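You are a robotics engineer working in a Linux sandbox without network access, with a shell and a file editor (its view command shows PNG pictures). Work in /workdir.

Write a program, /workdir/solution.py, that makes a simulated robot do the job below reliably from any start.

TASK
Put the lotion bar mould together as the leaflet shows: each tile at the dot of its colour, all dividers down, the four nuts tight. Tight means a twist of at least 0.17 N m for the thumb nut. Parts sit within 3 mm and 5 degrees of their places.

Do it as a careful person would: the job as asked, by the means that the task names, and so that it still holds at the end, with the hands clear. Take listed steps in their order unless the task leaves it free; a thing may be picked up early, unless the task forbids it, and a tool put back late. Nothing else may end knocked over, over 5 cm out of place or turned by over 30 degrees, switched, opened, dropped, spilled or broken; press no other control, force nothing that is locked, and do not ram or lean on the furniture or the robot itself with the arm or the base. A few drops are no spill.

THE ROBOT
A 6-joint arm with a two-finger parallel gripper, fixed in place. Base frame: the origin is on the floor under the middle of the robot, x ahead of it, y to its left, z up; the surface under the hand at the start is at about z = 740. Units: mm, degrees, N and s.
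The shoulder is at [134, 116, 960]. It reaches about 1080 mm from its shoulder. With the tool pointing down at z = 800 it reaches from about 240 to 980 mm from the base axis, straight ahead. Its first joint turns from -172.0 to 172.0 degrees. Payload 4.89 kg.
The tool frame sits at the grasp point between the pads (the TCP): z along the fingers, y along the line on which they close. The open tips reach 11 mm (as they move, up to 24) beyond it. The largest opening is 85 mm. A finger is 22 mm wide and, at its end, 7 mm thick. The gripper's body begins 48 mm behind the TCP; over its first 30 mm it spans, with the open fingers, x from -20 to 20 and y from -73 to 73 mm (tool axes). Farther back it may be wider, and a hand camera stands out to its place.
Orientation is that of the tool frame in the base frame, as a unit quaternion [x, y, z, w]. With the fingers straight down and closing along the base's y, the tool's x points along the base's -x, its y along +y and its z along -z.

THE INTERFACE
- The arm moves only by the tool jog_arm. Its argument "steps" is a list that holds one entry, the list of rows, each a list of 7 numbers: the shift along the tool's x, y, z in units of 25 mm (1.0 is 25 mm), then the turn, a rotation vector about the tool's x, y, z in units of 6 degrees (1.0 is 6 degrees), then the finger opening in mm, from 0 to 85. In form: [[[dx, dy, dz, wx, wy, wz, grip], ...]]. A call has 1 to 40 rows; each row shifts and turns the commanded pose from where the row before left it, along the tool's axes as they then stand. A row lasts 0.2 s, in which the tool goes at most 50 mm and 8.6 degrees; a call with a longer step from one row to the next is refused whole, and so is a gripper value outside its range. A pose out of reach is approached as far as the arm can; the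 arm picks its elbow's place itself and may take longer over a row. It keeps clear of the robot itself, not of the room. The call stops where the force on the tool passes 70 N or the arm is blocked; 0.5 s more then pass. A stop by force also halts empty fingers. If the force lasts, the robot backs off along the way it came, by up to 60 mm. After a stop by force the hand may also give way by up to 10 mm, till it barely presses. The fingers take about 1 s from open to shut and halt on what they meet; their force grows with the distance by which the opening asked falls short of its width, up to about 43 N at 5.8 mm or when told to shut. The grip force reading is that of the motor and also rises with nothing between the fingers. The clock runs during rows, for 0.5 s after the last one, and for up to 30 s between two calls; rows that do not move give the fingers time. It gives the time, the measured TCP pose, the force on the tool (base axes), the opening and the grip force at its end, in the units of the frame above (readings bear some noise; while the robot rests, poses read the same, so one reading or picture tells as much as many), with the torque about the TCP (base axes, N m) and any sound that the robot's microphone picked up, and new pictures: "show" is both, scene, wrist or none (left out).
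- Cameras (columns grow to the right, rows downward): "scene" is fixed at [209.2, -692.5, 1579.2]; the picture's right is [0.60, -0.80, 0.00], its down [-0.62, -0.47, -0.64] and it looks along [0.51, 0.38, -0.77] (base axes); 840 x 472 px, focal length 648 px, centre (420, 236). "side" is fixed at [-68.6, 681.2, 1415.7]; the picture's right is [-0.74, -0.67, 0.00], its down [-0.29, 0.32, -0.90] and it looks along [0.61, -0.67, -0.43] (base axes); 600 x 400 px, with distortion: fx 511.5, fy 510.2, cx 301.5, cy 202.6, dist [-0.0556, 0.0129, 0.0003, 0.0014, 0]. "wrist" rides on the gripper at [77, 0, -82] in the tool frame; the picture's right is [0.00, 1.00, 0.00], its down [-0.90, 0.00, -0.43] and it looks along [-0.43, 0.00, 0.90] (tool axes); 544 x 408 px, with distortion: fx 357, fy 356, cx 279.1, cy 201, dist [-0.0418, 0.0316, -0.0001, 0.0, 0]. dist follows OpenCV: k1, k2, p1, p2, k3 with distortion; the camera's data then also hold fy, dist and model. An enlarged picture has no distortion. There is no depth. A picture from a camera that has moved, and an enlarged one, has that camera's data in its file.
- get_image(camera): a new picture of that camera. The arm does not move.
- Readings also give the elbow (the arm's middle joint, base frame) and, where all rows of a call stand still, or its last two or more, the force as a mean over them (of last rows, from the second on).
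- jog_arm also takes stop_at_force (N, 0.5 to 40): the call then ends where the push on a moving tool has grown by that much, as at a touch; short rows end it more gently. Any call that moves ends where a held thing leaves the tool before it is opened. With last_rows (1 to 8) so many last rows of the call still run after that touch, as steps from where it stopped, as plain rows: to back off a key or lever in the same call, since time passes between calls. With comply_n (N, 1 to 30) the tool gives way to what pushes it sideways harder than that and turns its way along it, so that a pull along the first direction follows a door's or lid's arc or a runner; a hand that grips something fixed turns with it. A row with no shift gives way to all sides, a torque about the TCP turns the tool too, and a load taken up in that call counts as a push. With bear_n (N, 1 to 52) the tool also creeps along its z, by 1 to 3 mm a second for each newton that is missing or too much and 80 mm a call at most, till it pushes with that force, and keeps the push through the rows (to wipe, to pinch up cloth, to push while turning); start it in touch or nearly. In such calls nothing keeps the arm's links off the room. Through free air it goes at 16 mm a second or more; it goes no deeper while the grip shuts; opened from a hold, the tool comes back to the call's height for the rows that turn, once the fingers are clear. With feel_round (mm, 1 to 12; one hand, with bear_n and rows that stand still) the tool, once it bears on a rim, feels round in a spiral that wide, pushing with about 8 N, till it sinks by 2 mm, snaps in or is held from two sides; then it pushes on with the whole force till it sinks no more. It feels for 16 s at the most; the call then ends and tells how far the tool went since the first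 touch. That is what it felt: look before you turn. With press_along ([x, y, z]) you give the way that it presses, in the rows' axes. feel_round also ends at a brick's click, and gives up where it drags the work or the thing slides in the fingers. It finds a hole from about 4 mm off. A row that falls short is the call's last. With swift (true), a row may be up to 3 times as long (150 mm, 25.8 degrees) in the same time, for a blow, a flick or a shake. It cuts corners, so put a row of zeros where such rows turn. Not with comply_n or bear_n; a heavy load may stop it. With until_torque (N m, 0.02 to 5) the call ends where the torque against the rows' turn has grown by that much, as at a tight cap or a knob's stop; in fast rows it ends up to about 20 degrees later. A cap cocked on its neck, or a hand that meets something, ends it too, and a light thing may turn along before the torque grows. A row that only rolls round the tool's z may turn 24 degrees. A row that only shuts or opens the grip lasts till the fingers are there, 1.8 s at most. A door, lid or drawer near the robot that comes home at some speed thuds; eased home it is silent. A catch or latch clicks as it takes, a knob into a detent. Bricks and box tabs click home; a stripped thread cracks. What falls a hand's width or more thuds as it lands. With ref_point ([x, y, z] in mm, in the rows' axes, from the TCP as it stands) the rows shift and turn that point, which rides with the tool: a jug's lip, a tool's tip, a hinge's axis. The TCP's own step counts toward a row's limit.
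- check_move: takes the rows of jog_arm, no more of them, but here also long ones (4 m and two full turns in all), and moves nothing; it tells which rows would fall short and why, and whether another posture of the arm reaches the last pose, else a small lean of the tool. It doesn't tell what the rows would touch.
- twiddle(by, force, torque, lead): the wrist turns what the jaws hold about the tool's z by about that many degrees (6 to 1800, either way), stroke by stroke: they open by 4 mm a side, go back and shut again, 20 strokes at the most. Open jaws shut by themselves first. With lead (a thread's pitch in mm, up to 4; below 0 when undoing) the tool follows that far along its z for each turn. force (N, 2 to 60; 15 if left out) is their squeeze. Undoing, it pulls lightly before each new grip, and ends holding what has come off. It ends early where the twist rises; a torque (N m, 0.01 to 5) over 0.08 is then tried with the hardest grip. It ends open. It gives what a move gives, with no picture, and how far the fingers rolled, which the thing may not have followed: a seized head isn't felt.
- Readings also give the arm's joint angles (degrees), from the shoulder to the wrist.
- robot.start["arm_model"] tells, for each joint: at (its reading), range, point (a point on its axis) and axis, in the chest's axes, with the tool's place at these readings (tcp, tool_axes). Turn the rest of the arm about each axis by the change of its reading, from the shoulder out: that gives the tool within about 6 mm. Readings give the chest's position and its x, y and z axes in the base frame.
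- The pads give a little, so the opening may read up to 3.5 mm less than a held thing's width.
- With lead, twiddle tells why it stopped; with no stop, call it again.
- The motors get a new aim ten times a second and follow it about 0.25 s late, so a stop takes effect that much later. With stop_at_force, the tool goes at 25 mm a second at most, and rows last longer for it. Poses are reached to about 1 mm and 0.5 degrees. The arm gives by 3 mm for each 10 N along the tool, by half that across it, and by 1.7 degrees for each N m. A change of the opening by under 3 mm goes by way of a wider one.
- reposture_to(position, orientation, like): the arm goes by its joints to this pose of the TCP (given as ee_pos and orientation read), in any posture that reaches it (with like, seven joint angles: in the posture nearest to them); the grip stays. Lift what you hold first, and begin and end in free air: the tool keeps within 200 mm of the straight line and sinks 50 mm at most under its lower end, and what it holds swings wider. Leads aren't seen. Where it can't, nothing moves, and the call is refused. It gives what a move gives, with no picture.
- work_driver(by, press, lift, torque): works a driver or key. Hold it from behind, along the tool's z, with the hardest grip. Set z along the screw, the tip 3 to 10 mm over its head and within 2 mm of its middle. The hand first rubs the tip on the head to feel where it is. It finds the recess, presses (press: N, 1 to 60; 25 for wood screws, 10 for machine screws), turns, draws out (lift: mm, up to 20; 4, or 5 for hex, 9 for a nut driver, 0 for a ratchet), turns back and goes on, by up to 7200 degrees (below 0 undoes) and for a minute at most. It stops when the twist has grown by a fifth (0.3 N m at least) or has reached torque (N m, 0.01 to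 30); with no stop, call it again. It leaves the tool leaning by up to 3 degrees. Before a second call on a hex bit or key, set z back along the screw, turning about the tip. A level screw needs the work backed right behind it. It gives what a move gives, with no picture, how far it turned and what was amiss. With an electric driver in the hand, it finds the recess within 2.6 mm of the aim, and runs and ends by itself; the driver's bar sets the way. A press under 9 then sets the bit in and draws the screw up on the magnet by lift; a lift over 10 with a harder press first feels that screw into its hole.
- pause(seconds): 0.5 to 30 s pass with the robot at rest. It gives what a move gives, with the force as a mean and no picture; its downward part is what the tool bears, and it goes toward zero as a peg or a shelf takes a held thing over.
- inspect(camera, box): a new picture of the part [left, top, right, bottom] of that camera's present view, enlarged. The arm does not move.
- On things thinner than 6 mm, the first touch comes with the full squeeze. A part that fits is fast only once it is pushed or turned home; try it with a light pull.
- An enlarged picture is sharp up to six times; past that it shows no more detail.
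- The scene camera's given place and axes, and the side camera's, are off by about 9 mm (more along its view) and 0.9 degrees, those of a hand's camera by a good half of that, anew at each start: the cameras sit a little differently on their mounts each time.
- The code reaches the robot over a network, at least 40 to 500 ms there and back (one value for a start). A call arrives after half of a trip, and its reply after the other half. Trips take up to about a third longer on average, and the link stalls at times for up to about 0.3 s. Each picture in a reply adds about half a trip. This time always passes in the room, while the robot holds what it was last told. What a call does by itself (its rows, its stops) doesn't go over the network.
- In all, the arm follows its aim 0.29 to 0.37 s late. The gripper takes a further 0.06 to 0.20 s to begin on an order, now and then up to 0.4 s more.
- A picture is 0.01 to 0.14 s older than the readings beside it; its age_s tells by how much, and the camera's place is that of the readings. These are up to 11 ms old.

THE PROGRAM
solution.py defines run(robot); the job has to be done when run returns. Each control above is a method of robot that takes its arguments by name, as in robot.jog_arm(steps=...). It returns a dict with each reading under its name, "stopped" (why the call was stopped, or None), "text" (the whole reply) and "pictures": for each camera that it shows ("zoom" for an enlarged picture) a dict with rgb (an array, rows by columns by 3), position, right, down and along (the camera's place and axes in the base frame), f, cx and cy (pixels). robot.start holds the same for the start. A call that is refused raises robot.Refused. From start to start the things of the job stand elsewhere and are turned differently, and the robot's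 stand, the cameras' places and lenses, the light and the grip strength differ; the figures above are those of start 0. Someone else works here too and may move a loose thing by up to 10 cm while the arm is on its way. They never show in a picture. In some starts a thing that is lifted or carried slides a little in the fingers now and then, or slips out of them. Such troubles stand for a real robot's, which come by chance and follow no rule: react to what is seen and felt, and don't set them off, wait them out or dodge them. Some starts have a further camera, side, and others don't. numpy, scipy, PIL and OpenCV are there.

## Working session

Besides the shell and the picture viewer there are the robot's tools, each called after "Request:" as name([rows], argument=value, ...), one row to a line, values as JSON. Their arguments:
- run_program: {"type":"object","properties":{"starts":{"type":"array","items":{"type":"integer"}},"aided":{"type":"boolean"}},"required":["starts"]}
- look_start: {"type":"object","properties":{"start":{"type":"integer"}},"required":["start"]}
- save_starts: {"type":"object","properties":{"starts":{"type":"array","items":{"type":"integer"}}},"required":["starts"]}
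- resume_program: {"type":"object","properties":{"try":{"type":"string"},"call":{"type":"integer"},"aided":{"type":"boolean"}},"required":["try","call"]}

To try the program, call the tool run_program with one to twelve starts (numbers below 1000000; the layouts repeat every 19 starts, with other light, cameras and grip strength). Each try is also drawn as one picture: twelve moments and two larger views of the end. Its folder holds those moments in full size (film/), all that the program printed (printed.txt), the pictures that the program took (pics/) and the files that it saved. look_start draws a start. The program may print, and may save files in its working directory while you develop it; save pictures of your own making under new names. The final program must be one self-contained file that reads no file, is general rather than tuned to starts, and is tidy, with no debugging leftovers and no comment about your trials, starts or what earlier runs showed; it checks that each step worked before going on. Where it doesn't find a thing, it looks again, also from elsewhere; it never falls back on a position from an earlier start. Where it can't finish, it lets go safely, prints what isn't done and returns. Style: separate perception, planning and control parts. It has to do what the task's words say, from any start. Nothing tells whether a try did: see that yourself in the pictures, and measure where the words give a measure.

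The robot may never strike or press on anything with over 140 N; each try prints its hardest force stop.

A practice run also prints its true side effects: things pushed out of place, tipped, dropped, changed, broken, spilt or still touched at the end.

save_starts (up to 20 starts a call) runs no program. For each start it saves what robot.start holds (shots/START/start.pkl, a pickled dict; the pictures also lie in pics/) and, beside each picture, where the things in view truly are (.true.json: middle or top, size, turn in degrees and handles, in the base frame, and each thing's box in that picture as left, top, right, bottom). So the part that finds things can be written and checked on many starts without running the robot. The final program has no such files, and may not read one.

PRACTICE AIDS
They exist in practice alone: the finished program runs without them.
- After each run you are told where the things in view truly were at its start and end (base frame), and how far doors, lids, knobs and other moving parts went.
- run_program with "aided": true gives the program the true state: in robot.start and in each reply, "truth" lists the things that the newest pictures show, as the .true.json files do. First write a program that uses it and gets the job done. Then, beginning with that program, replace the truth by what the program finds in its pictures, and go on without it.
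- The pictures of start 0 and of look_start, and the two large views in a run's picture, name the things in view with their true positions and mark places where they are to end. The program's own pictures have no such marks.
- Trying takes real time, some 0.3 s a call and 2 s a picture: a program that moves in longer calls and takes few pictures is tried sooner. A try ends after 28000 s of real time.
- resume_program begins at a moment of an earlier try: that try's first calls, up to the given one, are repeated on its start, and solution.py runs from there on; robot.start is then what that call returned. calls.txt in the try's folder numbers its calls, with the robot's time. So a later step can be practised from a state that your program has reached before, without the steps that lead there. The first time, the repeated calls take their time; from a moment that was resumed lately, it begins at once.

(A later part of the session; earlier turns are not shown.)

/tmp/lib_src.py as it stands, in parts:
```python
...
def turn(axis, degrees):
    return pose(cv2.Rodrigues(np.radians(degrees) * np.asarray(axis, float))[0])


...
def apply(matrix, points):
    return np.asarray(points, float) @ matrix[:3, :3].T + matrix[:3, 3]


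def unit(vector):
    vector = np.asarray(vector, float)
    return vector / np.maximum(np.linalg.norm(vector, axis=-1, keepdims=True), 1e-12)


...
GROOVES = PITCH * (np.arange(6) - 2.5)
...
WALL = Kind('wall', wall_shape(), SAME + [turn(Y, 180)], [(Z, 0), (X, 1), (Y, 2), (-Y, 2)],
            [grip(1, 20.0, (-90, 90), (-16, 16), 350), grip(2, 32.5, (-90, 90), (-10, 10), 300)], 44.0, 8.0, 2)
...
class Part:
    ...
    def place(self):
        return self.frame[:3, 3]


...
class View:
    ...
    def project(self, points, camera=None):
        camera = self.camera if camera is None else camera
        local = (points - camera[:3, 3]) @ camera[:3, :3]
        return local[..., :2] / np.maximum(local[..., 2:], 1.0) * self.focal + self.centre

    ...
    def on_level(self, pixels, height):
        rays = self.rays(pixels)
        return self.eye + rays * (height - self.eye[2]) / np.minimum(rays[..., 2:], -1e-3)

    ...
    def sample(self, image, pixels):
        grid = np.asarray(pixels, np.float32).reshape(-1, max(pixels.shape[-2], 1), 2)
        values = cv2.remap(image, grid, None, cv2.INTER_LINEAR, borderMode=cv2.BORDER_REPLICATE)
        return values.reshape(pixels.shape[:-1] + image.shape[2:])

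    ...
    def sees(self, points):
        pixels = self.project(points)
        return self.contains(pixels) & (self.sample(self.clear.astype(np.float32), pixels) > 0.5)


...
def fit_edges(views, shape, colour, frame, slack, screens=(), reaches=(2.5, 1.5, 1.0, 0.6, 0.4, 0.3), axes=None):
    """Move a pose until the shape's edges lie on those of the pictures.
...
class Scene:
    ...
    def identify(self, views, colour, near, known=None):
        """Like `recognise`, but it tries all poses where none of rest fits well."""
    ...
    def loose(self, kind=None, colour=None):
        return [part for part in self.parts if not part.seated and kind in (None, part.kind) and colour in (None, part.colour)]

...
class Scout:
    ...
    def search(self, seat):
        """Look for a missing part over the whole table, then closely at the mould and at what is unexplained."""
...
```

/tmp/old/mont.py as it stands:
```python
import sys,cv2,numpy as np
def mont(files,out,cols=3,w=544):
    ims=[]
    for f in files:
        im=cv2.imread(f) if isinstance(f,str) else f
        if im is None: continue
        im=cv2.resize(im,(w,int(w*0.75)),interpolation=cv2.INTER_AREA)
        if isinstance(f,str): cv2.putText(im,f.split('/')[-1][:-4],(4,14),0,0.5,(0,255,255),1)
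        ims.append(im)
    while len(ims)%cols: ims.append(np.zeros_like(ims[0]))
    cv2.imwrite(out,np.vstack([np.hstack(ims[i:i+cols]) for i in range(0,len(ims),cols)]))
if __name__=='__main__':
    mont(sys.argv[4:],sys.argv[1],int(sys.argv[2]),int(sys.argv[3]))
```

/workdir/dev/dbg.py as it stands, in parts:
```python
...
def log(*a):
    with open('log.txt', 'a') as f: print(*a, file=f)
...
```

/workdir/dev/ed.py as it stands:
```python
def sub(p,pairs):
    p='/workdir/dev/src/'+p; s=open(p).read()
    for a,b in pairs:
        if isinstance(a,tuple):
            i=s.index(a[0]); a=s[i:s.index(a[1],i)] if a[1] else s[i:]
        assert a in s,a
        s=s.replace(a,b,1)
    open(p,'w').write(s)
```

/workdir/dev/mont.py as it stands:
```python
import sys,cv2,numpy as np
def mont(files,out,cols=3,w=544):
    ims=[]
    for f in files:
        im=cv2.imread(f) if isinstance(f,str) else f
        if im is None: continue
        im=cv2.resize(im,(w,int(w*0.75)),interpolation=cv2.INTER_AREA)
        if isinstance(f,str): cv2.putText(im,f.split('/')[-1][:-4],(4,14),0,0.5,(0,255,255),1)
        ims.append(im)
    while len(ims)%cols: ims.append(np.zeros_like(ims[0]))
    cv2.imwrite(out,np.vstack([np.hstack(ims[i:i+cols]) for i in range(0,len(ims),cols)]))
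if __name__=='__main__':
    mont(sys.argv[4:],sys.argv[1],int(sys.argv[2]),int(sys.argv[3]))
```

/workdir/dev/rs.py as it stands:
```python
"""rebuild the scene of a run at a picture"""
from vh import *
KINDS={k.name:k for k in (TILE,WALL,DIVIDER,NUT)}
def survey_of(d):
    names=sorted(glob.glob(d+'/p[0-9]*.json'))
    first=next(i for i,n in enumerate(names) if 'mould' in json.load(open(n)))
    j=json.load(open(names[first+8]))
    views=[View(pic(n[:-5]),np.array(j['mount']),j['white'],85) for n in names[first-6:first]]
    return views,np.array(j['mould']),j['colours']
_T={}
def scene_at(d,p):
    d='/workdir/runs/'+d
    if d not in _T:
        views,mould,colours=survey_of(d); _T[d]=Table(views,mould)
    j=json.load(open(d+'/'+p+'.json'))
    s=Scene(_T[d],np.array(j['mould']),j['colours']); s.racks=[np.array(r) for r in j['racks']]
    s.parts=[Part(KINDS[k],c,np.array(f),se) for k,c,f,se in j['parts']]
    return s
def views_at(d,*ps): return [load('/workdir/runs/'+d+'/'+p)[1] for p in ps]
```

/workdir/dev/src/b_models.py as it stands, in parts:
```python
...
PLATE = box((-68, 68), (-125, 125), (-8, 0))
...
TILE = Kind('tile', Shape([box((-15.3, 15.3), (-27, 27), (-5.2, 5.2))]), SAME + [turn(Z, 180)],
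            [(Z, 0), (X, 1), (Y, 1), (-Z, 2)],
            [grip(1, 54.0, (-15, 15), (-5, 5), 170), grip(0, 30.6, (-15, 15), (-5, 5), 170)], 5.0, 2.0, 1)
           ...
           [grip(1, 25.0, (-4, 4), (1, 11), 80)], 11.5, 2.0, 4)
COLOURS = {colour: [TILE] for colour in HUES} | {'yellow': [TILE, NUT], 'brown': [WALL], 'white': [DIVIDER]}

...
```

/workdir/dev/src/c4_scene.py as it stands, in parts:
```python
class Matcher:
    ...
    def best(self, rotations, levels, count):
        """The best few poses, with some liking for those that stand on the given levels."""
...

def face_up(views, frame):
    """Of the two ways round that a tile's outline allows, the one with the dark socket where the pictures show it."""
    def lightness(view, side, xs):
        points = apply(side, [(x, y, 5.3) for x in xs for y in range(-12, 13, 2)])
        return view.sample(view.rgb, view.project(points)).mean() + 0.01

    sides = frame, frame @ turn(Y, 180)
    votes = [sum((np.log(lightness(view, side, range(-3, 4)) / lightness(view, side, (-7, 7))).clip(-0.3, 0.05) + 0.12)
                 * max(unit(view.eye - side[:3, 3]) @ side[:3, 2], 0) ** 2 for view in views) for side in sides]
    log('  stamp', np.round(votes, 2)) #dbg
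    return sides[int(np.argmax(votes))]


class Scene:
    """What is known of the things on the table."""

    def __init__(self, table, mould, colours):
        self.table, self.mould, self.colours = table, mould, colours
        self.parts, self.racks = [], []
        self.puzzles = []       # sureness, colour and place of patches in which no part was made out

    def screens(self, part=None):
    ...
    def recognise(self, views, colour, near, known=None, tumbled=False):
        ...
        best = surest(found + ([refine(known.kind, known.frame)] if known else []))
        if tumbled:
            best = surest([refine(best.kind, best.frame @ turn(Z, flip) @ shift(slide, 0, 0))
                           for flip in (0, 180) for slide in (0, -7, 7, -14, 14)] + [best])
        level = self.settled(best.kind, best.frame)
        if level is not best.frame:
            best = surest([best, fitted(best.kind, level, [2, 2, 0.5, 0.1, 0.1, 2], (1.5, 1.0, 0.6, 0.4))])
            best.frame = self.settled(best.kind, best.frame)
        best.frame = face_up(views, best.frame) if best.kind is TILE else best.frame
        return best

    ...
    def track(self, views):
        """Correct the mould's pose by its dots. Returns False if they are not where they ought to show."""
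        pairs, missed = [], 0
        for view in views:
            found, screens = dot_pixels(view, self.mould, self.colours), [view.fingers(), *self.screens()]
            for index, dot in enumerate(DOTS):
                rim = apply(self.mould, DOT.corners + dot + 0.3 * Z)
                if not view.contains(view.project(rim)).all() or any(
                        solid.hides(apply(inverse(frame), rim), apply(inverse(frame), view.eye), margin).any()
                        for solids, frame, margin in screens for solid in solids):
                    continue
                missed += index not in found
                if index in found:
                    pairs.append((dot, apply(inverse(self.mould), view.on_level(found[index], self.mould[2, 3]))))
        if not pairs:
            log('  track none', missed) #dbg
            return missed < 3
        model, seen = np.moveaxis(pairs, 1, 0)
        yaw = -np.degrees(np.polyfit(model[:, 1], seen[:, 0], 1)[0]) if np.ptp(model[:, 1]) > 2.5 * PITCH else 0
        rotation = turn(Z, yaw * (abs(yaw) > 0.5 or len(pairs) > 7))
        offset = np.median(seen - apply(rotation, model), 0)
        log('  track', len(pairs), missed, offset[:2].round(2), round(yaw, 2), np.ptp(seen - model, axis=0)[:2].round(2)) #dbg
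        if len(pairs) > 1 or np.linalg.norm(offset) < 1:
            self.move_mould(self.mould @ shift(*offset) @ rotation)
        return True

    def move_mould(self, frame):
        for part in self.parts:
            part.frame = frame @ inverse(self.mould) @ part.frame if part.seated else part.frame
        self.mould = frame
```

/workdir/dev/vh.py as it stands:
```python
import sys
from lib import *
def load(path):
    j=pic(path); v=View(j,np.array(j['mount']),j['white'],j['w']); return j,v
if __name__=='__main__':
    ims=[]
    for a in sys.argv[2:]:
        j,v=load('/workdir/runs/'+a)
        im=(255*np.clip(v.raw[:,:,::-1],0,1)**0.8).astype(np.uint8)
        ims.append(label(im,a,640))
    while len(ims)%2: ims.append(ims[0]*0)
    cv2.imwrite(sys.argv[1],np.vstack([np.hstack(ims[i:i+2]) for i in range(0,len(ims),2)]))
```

View /tmp/a.png

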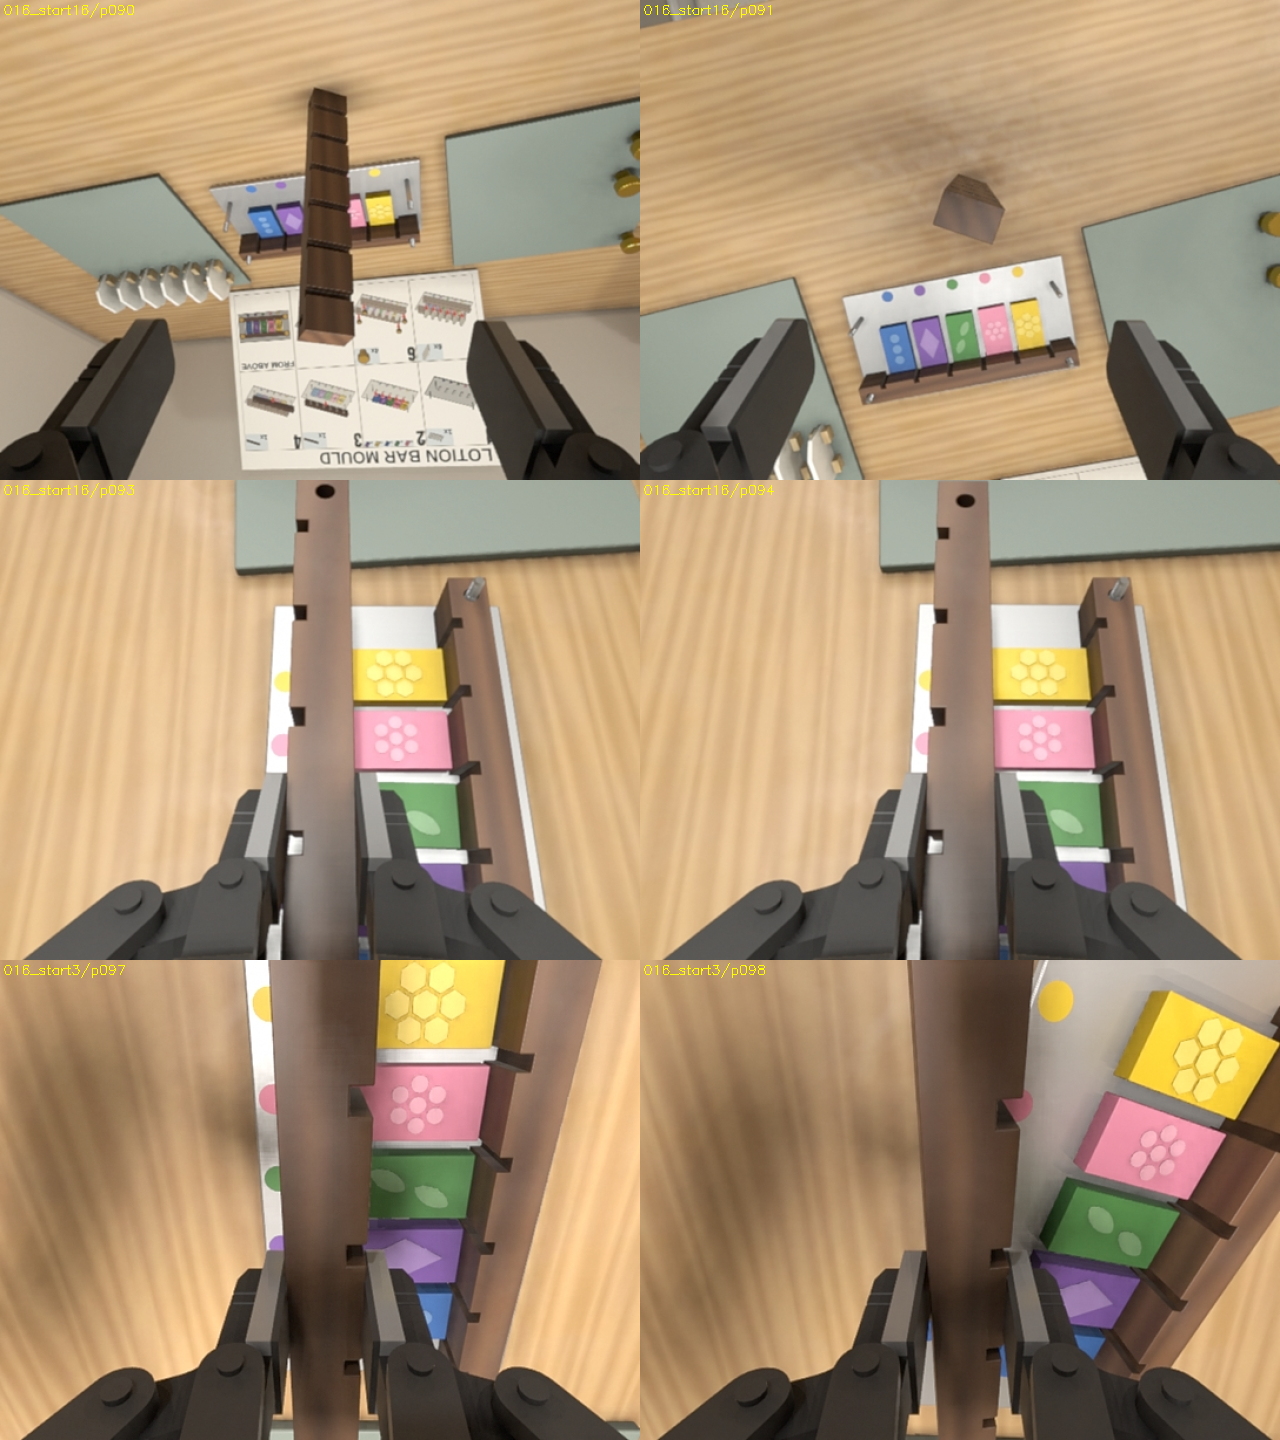

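```bash
cd /workdir/dev; export OMP_NUM_THREADS=1; cat > t_w.py <<'E'
from rs import *
import lib
lib.log=print; lib.VERBOSE=True
for d,a,b in (('016_start3','p078','p079'),('016_start3','p082','p083'),('016_start3','p086','p087'),('016_start16','p071','p072'),('016_start16','p075','p076'),('016_start16','p086','p087'),('016_start16','p090','p091')):
    s=scene_at(d,b); V=views_at(d,a,b)
    c=V[1].on_level(V[1].centre,760)
    w=min(s.loose(WALL),key=lambda p:np.linalg.norm(p.place[:2]-c[:2]))
    print(d,a,'prior y',w.frame[:3,1])
    f=s.identify(V,'brown',w.place,w); print('  -> y',f.frame[:3,1],f.sureness)
    for fr in (f.frame,f.frame@turn(Z,180)):
        print('    twin',[round(fit_edges(vv,WALL.shape,'brown',fr,[1,1,1,1,1,1],(),(1.0,.6,.4))[1],2) for vv in (V,V[:1],V[1:])])
E
python3 t_w.py; grep -h "track [0-9]" ../runs/016_start{1,2,4,5,6,7,8,9,10,14}/log.txt ../runs/015*/log.txt | python3 -c "
import sys,re,numpy as np
A=[]
for l in sys.stdin:
    m=re.findall(r'-?\d+\.?\d*',l); m=list(map(float,m))
    if len(m)==7: A.append(m)
A=np.array(A); print(len(A)); print(np.percentile(A[:,5:].max(1),(50,90,99,100))); print(np.unique(A[A[:,1]>0][:,:2],axis=0,return_counts=True))"
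```

```text
016_start3 p078 prior y [ 0.  0. -1.]
      wall [712.3  21.6 763.6] [4.03 0.   0.24 1.16 0.89]
      wall [715.6  22.7 761.3] [0.4  0.   0.22 1.07 0.83]
      wall [713.4  22.4 758.6] [1.   2.   0.55 1.4  0.84]
      wall [713.4  22.4 758.6] [1.01 2.   0.54 1.4  0.84]
      wall [713.5  22.3 758.6] [1.   2.   0.83 1.41 0.85]
      wall [713.4  22.3 758.7] [1.02 2.   0.83 1.4  0.84]
      wall [713.5  22.3 758.6] [1.01 2.   0.82 1.4  0.84]
      wall [713.2  22.2 758.9] [0.01 2.   0.82 1.4  0.85]
  -> y [-0. -0. -1.] 0.744733364536144
    twin [0.82, 0.87, 0.76]
    twin [0.54, 0.59, 0.51]
016_start3 p082 prior y [ 0. -0. -1.]
      wall [ 477.3 -159.3  756.6] [0.16 0.   0.42 0.88 0.77]
      wall [ 477.  -159.8  755.9] [1.52 0.   0.4  0.87 0.77]
      wall [ 483.5 -159.3  749.9] [0.5  2.   0.53 1.2  0.89]
      wall [ 483.5 -159.7  749.9] [0.5  2.   0.8  1.2  0.88]
      wall [ 483.5 -159.7  749.9] [0.51 2.   0.8  1.2  0.88]
      wall [ 483.6 -159.5  749.9] [0.02 2.   0.81 1.21 0.89]
  -> y [ 0.  0. -1.] 0.7246195127840052
    twin [0.8, 0.84, 0.82]
    twin [0.54, 0.58, 0.52]
016_start3 p086 prior y [-0.86 -0.5  -0.  ]
      wall [ 482.5 -158.1  859.7] [0.05 1.   0.93 1.23 0.79]
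      wall [ 482.5 -158.2  860.1] [0.06 1.   0.84 1.22 0.79]
      wall [ 482.5 -158.2  860.1] [0.06 1.   0.84 1.22 0.79]
      wall [ 482.5 -158.1  860. ] [0.02 1.   0.92 1.22 0.79]
  -> y [0.87 0.49 0.  ] 0.835849183701623
    twin [0.93, 0.91, 0.96]
    twin [0.84, 0.86, 0.84]
016_start16 p071 prior y [-0.01 -0.    1.  ]
      wall [ 684.  -127.3  762.8] [0.24 0.   0.44 1.1  0.9 ]
      wall [ 690.  -125.5  762.4] [0.93 0.   0.65 1.12 0.88]
      wall [ 683.6 -127.   768.7] [0.57 2.   0.86 1.28 0.87]
      wall [ 690.3 -132.4  761.8] [0.21 2.   0.32 1.07 0.74]
      wall [ 683.4 -127.1  768.9] [0.34 2.   0.75 1.28 0.86]
      wall [ 688.8 -133.5  765.7] [2.34 2.   0.58 1.16 0.79]
      wall [ 683.6 -127.   768.8] [0.62 2.   0.86 1.28 0.87]
  -> y [-0.01 -0.    1.  ] 0.7776812257093972
    twin [0.84, 0.86, 0.86]
    twin [0.74, 0.69, 0.85]
016_start16 p075 prior y [ 0.86 -0.5   0.  ]
      wall [ 523.5 -108.4  859.8] [0.16 1.   0.59 1.21 0.68]
      wall [ 523.4 -108.4  859.7] [0.14 1.   0.86 1.21 0.68]
      wall [ 523.3 -108.4  859.8] [0.15 1.   0.85 1.21 0.67]
      wall [ 523.3 -108.4  859.9] [0.05 1.   0.85 1.2  0.67]
  -> y [ 0.88 -0.48  0.  ] 0.7536796573076499
    twin [0.86, 0.81, 0.96]
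    twin [0.59, 0.57, 0.71]
016_start16 p086 prior y [-0.  0. -1.]
      wall [697.4  30.3 765.5] [1.48 0.   0.21 0.99 0.89]
      wall [696.4  29.1 765.5] [1.   0.   0.19 1.   0.9 ]
      wall [697.6  29.4 758.8] [0.43 2.   0.55 1.35 0.84]
      wall [697.6  29.4 758.8] [0.42 2.   0.56 1.35 0.84]
      wall [697.7  29.2 759.2] [0.51 2.   0.81 1.34 0.84]
      wall [697.7  29.2 759.2] [0.5  2.   0.81 1.34 0.84]
      wall [697.7  29.2 759.2] [0.5  2.   0.81 1.34 0.84]
      wall [697.6  29.2 759. ] [0.01 2.   0.82 1.34 0.84]
  -> y [-0.  0. -1.] 0.7349805341989291
    twin [0.81, 0.88, 0.68]
    twin [0.56, 0.62, 0.46]
016_start16 p090 prior y [-0.87  0.5   0.  ]
      wall [ 522.2 -108.1  859.5] [0.12 1.   0.83 1.22 0.71]
      wall [ 522.2 -108.1  860. ] [0.11 1.   0.78 1.22 0.71]
      wall [ 522.2 -108.1  860. ] [0.11 1.   0.78 1.22 0.71]
      wall [ 522.1 -108.1  859.7] [0.05 1.   0.83 1.21 0.71]
  -> y [ 0.88 -0.48  0.  ] 0.7458720732906349
    twin [0.83, 0.77, 0.95]
    twin [0.77, 0.79, 0.75]
540
[0.16 0.52 0.99 1.18]
(array([[3., 1.],
       [3., 2.],
       [9., 1.]]), array([ 1,  5, 12]))
```

```bash
cd /workdir/dev; export OMP_NUM_THREADS=1; cat > t_w2.py <<'E'
from rs import *
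def contrast(view,side):
    def light(dx):
        P=apply(side,[(x+d,10,z) for x in GROOVES for d in dx for z in range(-10,11,4)])
        return view.sample(view.rgb,view.project(P)).mean(1).reshape(6,-1).mean(1)+0.01
    return np.median(np.log(light((-1.5,0,1.5))/light((-7,7))))
def show(tag,V,f):
    for v in V:
        for nm,side in (('groove',f),('plain',f@turn(Z,180))):
            c=unit(v.eye-side[:3,3])@side[:3,1]
            if c>0.15 and v.sees(apply(side,[(x,10,0) for x in GROOVES])).sum()>4: R.append((nm=='groove',c,contrast(v,side),tag))
R=[]
for d,a,b,flip in (('016_start3','p078','p079',0),('016_start3','p082','p083',0),('016_start3','p086','p087',1),('016_start16','p071','p072',0),('016_start16','p075','p076',0),('016_start16','p086','p087',0),('016_start16','p090','p091',1)):
    s=scene_at(d,'p%03d'%(int(b[1:])+1)); V=views_at(d,a,b)
    c=V[1].on_level(V[1].centre,760)
    w=min(s.loose(WALL),key=lambda p:np.linalg.norm(p.place[:2]-c[:2]))
    show(d+a,V,w.frame@turn(Z,180*flip))
for r in R: print(r)
R=[]
for d in sorted(glob.glob('/workdir/runs/015*'))+['/workdir/runs/016_start%d'%k for k in (2,7,9,14)]:
    L=open(d+'/log.txt').read().split('\n'); ps=[]
    for l in L:
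        if 'bias' in l: ps.append(l.split()[0])
        if l.startswith('  review True brown'):
            j=json.load(open(d+'/p%03d.json'%(int(ps[-1][1:])+1)))
            V=[load(d+'/'+p)[1] for p in ps[-2:]]; c=V[1].on_level(V[1].centre,760)
            W=[np.array(f) for k,cc,f,se in j['parts'] if k=='wall']
            if W: show(d[-7:]+ps[-1],V,min(W,key=lambda f:np.linalg.norm(f[:2,3]-c[:2])))
for r in sorted(R): print(r[0],round(r[1],2),round(float(r[2]),2),r[3],end=' | ')
E
python3 t_w2.py
```

```text
(False, 0.6514843403963931, -0.00084050454, '016_start3p078')
(False, 0.9966994409955982, 0.0029103258, '016_start3p078')
(False, 0.6530258934115426, -0.00031296824, '016_start3p082')
(False, 0.9966217292250618, -0.0029295404, '016_start3p082')
(True, 0.7476104935355027, -0.91803527, '016_start3p086')
(True, 0.6501249493793356, -0.36081022, '016_start16p071')
(True, 0.9968365880213323, -0.3415599, '016_start16p071')
(False, 0.7331860932892553, 0.0024715546, '016_start16p075')
(False, 0.641548082239488, 0.0010017339, '016_start16p086')
(False, 0.9967189888782088, -0.0022931704, '016_start16p086')
(True, 0.7302297796644875, -0.5491846, '016_start16p090')
False 0.24 0.01 start46p053 | False 0.4 0.0 start52p062 | False 0.44 -0.0 start14p064 | False 0.58 0.0 start43p070 | False 0.68 -0.0 start14p071 | False 0.73 0.0 start50p058 | False 0.74 0.0 start44p046 | True 0.24 0.68 _start9p069 | True 0.49 -0.6 start54p052 | True 0.55 -0.58 start53p070 | True 0.65 -0.42 start43p057 | True 0.65 -0.89 start43p066 | True 0.65 -0.55 start43p062 | True 0.74 -0.0 _start9p069 | True 0.74 -0.59 start41p046 | True 0.75 -0.8 start55p051 | True 0.76 -0.69 start43p051 | True 1.0 -0.27 start43p066 | True 1.0 -0.32 start43p062 | True 1.0 -0.29 start43p057 | 
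```

```bash
cd /workdir/dev; cat > /tmp/e.py <<'E'
from ed import sub
sub('b_models.py',[("""COLOURS = {colour""","""# One face of these has hollows: its normal, the half turn to the opposite face, and rows of points in and beside them.
HOLLOWS = {TILE: (-Z, turn(Y, 180), *([[(x, y, -5.2) for x in xs] for y in range(-12, 13, 2)] for xs in ((-3, 0, 3), (-7, 7)))),
           WALL: (Y, turn(Z, 180), *([[(groove + x, 10, z) for x in xs for z in range(-10, 11, 4)] for groove in GROOVES]
                                     for xs in ((-1.5, 0, 1.5), (-7, 7))))}
COLOURS = {colour""")])
sub('c4_scene.py',[(('def face_up','class Scene:'),'''def right_way_round(views, kind, frame):
    """Of the two poses that a tile's or a wall's outline allows, the one with its hollows where they show dark."""
    normal, flip, *rows = HOLLOWS[kind]

    def vote(view, side):
        inside, beside = (view.sample(view.rgb, view.project(apply(side, row))).mean((1, 2)) + 0.01 for row in rows)
        facing = max(unit(view.eye - side[:3, 3]) @ side[:3, :3] @ normal, 0)
        return (np.median(np.log(beside / inside)).clip(-0.05, 0.3) - 0.12) * facing ** 2

    kept, flipped = (sum(vote(view, side) for view in views) for side in (frame, frame @ flip))
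    log('  stamp', round(kept, 2), round(flipped, 2)) #dbg
    return frame @ flip if flipped > kept + 0.01 else frame


'''),
("""        best.frame = face_up(views, best.frame) if best.kind is TILE else best.frame
""","""        if best.kind in HOLLOWS:
            best.frame = right_way_round(views, best.kind, best.frame)
"""),
("""        if len(pairs) > 1 or np.linalg.norm(offset) < 1:
""","""        if missed > max(len(pairs), 2) or np.ptp(seen - apply(rotation, model), axis=0).max() > 2.5:
            return False
        if len(pairs) > 1 or np.linalg.norm(offset) < 1:
"""),
("""    def move_mould(self, frame):
""","""    def move_mould(self, frame):
        \"\"\"Move the mould with the parts in it. What was seen on it in the wrong place is forgotten.\"\"\"
        moved = max(np.linalg.norm(apply(frame, PLATE.corners) - apply(self.mould, PLATE.corners), axis=1)) > 5
""")])
E
PYTHONPATH=. python3 /tmp/e.py; sed -n '/def move_mould/,$p' src/c4_scene.py;  grep -v "^    jog" ../runs/016_start9/log.txt | sed -n '/nut 4 0/,$p' | cut -c1-170 | grep -v "stamp" | head -50; grep -v "^    jog" ../runs/016_start16/log.txt | grep -n "CHAOS\|!!\|==" | tail -30
```

```text
    def move_mould(self, frame):
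        """Move the mould with the parts in it. What was seen on it in the wrong place is forgotten."""
        moved = max(np.linalg.norm(apply(frame, PLATE.corners) - apply(self.mould, PLATE.corners), axis=1)) > 5
        for part in self.parts:
            part.frame = frame @ inverse(self.mould) @ part.frame if part.seated else part.frame
        self.mould = frame
== fitting the nut 4 0
    p166 bias [-0.95  0.66 -0.85]
    p167 bias [-1.48  0.55 -0.3 ]
  review True yellow [652.6 197.3 761.7] ('nut', array([653.1, 197.5, 761.7]), array([0., 0.])) 0.72
  pick [653.1 197.5 761.7] w 25.0 43.0 [-0.   0.  26.7] lean 0 to [543. -88. 800.]
    p168 bias [-1.32  0.51 -0.34]
  before [ 0.08 -0.15  0.01] [ 0.   -0.   -0.02] 0.62
CHAOS drop at [543. -88. 855.] tilt 0
!! chaos
    p169 bias [-1.19  0.49 -0.86]
    p170 bias [-1.66  0.63 -0.7 ]
  tumbled 0.63 0.65
found yellow [576. -84. 765.] ('nut', array([577., -84., 761.]), 0.63)
== fitting the nut 4 1
    p171 bias [-0.96  0.58 -0.7 ]
    p172 bias [-1.61  0.8  -0.64]
  tumbled 0.69 0.69
  review True yellow [577.  -84.3 761. ] ('nut', array([576.5, -84.7, 761. ]), array([0., 2.])) 0.69
found white [533. -93. 765.] ('divider', array([ 553., -105.,  751.]), 0.53)
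!! there is no way to take hold of it
== fitting the nut 4 2
    p173 bias [-1.38  0.73 -1.1 ]
    p174 bias [-1.69  0.59 -0.53]
  tumbled 0.67 0.67
  review True yellow [576.5 -84.7 761. ] ('nut', array([576.5, -84.6, 761. ]), array([0., 2.])) 0.67
!! there is no way to take hold of it
== fitting the nut 4 3
    p175 bias [-1.05  0.61 -0.94]
    p176 bias [-1.72  1.1  -0.41]
  review True yellow [576.5 -84.6 761. ] ('nut', array([576.3, -84.6, 761. ]), array([0., 2.])) 0.7
!! there is no way to take hold of it
== fitting the nut 4 4
    p177 bias [-1.26  0.77 -0.64]
    p178 bias [-1.8   0.44 -0.3 ]
    p179 bias [-1.93  0.46 -0.4 ]
    p180 bias [-1.48  0.51 -0.71]
    p181 bias [-1.81  0.59 -0.46]
    p182 bias [-1.49  0.64 -0.67]
found white [ 635. -203.  765.] ('divider', array([ 625., -180.,  751.]), 0.71)
found white [ 635. -259.  765.] ('divider', array([ 625., -251.,  751.]), 0.4)
found white [ 531. -262.  765.] ('divider', array([ 532., -281.,  772.]), 0.22)
found white [ 531. -131.  765.] ('divider', array([ 533., -114.,  772.]), 0.2)
    p183 bias [-1.25  0.68 -0.65]
    p184 bias [-1.71  1.02 -0.52]
found white [ 533. -230.  765.] ('divider', array([ 545., -198.,  842.]), 0.2)
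    p185 bias [-0.98  0.62 -0.75]
    p186 bias [-1.36 -0.17 -0.71]
  review False white [ 625.  -180.5  750.7] ('divider', array([ 624.4, -176. ,  750.7]), array([0., 1.])) 0.19
  tumbled 0.63 0.65
  review True yellow [576.3 -84.6 761. ] ('nut', array([576.5, -84.9, 761. ]), array([0., 2.])) 0.63
590:!! chaos
598:== fitting the divider 4 1
619:== fitting the divider 5 0
643:== fitting the divider 6 0
666:== looking the mould over 0
676:== fitting the nut 1 0
697:CHAOS drop at [ 554. -143.  884.] tilt 0
698:!! chaos
705:== fitting the nut 1 1
719:!! there is no way to take hold of it
720:== fitting the nut 1 2
750:== fitting the nut 2 0
758:CHAOS drop at [711.  59. 836.] tilt 0
759:!! chaos
763:== fitting the nut 2 1
783:== fitting the nut 3 0
802:== fitting the nut 4 0
810:!! there is no way to take hold of it
811:== fitting the nut 4 1
829:!! there is no way to take hold of it
830:== fitting the nut 4 2
851:!! there is no way to take hold of it
852:== fitting the nut 4 3
875:!! there is no way to take hold of it
876:== fitting the nut 4 4
916:!! there is no way to take hold of it
917:== fitting the nut 4 5
941:!! there is no way to take hold of it
942:== fitting the nut 4 6
963:!! there is no way to take hold of it
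```

```bash
cd /workdir/dev; grep -v "^    jog" ../runs/016_start16/log.txt | sed -n '697,722p;802,812p' | cut -c1-170;
```

```text
CHAOS drop at [ 554. -143.  884.] tilt 0
!! chaos
    p202 bias [-0.17  0.68 -0.5 ]
    p203 bias [-0.43  0.58 -0.21]
  tumbled 0.69 0.64
found yellow [ 557. -144.  765.] ('nut', array([ 555., -143.,  771.]), 0.69)
found white [486. -70. 765.] ('divider', array([509., -93., 751.]), 0.36)
found white [479. -29. 765.] ('divider', array([481., -28., 771.]), 0.42)
== fitting the nut 1 1
    p204 bias [-0.42  0.36 -0.12]
    p205 bias [-0.77  0.65 -0.55]
  stamp -0.09
  stamp 0.29
  tumbled 0.29 0.34
  review True yellow [562.3 -36.  760.8] ('tile', array([525.1, -32.6, 792.4]), array([6.8, 0. ])) 0.34
    p206 bias [-0.22  0.41 -0.28]
    p207 bias [-0.54  0.42 -0.38]
  tumbled 0.63 0.6
  review True yellow [ 554.9 -143.   771.2] ('nut', array([ 554.1, -143. ,  772. ]), array([1.2, 0. ])) 0.63
  stamp 0.09
found yellow [561. -23. 765.] ('tile', array([562., -21., 758.]), 0.54)
found brown [531. -50. 765.] ('wall', array([454., -21., 757.]), 0.25)
!! there is no way to take hold of it
== fitting the nut 1 2
    p208 bias [-0.29  0.41 -0.13]
    p209 bias [-0.76  0.5  -0.71]
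== fitting the nut 4 0
    p233 bias [-0.45  0.21 -0.04]
    p234 bias [-0.65  0.59 -0.35]
  tumbled 0.62 0.63
  review True yellow [ 554.4 -143.2  772.1] ('nut', array([ 552.9, -142.8,  772.1]), array([0.3, 0. ])) 0.62
  stamp 0.98
found yellow [560. -27. 765.] ('tile', array([560., -39., 757.]), 0.54)
found brown [531. -50. 765.] ('wall', array([527., -79., 760.]), 0.38)
!! there is no way to take hold of it
== fitting the nut 4 1
    p235 bias [-0.21  0.49 -0.16]
```

```bash
cd /workdir/dev; P=$(grep -v "^    jog" ../runs/016_start16/log.txt | sed -n '802,810p' | grep bias | awk '{print "016_start16/"$1}' | head -2); python3 vh.py /tmp/a.png 016_start9/p171 016_start9/p172 $P
```

```text
(no output)
```

View /tmp/a.png

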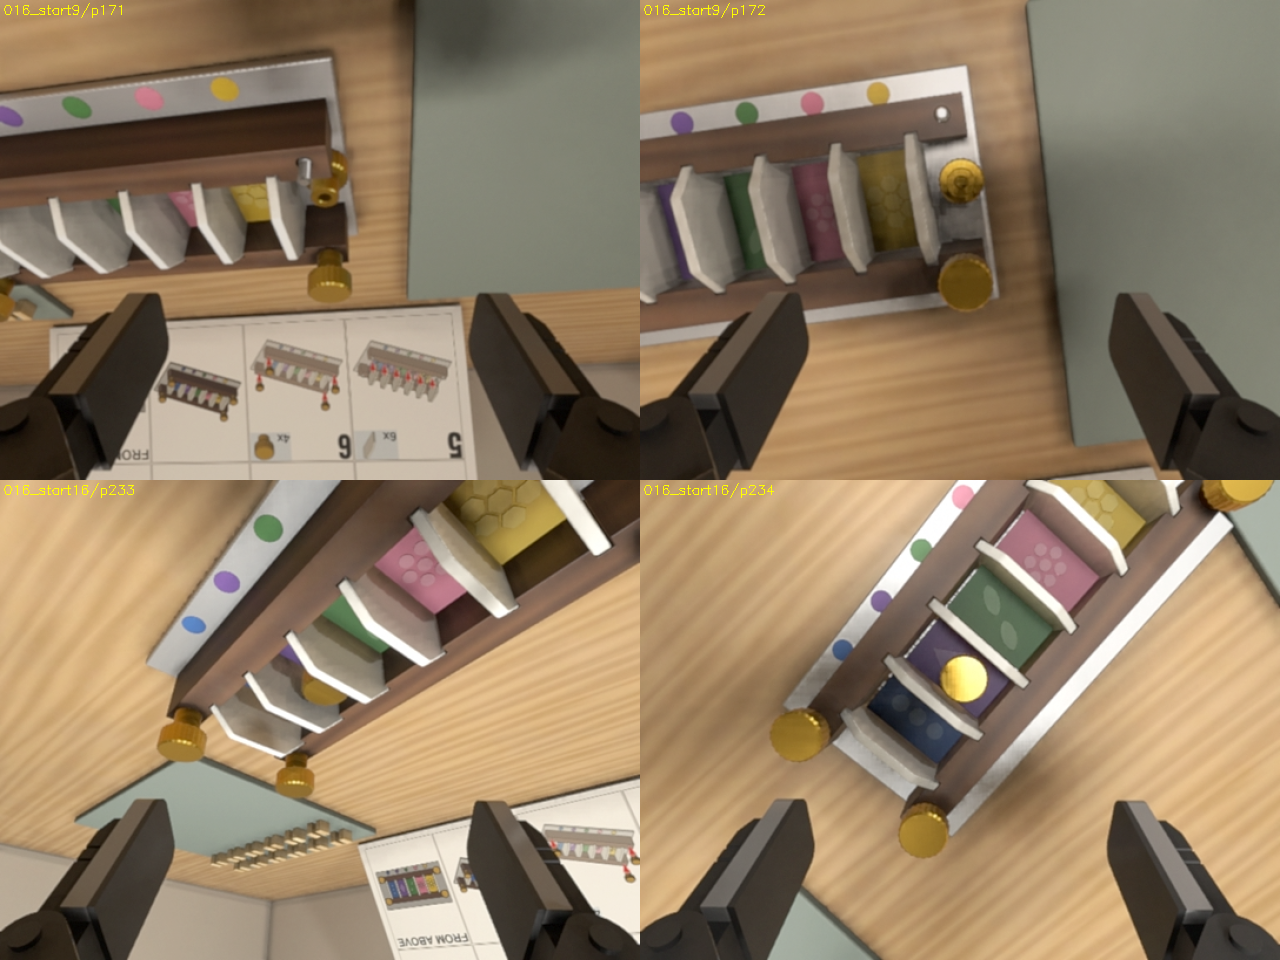

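```bash
cd /workdir/dev; cat > t_slip.py <<'E'
import glob,sys,re,json,numpy as np
for d in sorted(glob.glob('/workdir/runs/01[%s]*'%sys.argv[1])):
    L=open(d+'/log.txt').read().split('\n'); n=0
    for i,l in enumerate(L):
        if l.startswith('calib'): m=np.array(re.findall(r'-?\d+\.?\d*',l)[1:3],float)
        if l.startswith('=='): cur=l
        if l.startswith('  pick'): pk=np.array(re.findall(r'-?\d+\.?\d*',l)[:3],float); n+=1
        if 'held thing left' in l and 'jog' in l:
            v=np.array(re.findall(r'-?\d+\.?\d*',l)[:7],float); at=v[1:4]+v[4:7]
            print(d[-11:],cur[3:],'rows',v[0],re.search(r'row \d+',l)[0],'at-mould',(at[:2]-m).round(),'z',at[2].round(),'from pick',np.linalg.norm(at[:2]-pk[:2]).round())
    print(d[-11:],n,'picks')
E
python3 t_slip.py 56; cd ../runs; grep -il "pushed\|dropped" */printed.txt | head
```

```text
015_start40 17 picks
015_start41 19 picks
015_start42 16 picks
015_start43 near wall 0 rows 35.0 row 8 at-mould [167. 378.] z 831.0 from pick 35.0
015_start43 17 picks
015_start44 nut 1 1 rows 4.0 row 4 at-mould [ -39. -112.] z 840.0 from pick 2.0
015_start44 16 picks
015_start46 14 picks
015_start50 18 picks
015_start52 blue tile 0 rows 11.0 row 4 at-mould [ -60. -367.] z 783.0 from pick 0.0
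015_start52 pink tile 0 rows 37.0 row 26 at-mould [-136.  -61.] z 796.0 from pick 377.0
015_start52 divider 4 0 rows 28.0 row 7 at-mould [  93. -339.] z 865.0 from pick 28.0
015_start52 18 picks
015_start53 yellow tile 0 rows 37.0 row 25 at-mould [-174.   -5.] z 796.0 from pick 314.0
015_start53 divider 3 0 rows 24.0 row 8 at-mould [ 104. -273.] z 867.0 from pick 36.0
015_start53 16 picks
015_start54 17 picks
015_start55 pink tile 0 rows 10.0 row 9 at-mould [ 2. 38.] z 796.0 from pick 400.0
015_start55 14 picks
015_start56 17 picks
/016_start1 10 picks
016_start10 15 picks
016_start14 26 picks
016_start16 29 picks
/016_start2 fitting the nut 4 0 rows 22.0 row 12 at-mould [ 19. 250.] z 833.0 from pick 151.0
/016_start2 fitting the nut 4 1 rows 18.0 row 2 at-mould [ 54. 330.] z 805.0 from pick 2.0
/016_start2 25 picks
/016_start3 fitting the yellow tile 1 rows 27.0 row 7 at-mould [  -1. -273.] z 836.0 from pick 23.0
/016_start3 fitting the yellow tile 2 rows 40.0 row 29 at-mould [-231.    5.] z 815.0 from pick 379.0
/016_start3 23 picks
/016_start4 fitting the green tile 0 rows 24.0 row 8 at-mould [  25. -223.] z 867.0 from pick 20.0
/016_start4 14 picks
/016_start5 11 picks
/016_start6 fitting the purple tile 1 rows 27.0 row 17 at-mould [-136.   12.] z 810.0 from pick 80.0
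/016_start6 fitting the purple tile 5 rows 27.0 row 18 at-mould [-72. -11.] z 828.0 from pick 138.0
/016_start6 8 picks
/016_start7 fitting the divider 5 0 rows 22.0 row 10 at-mould [  93. -333.] z 892.0 from pick 62.0
/016_start7 27 picks
/016_start8 5 picks
/016_start9 23 picks
```

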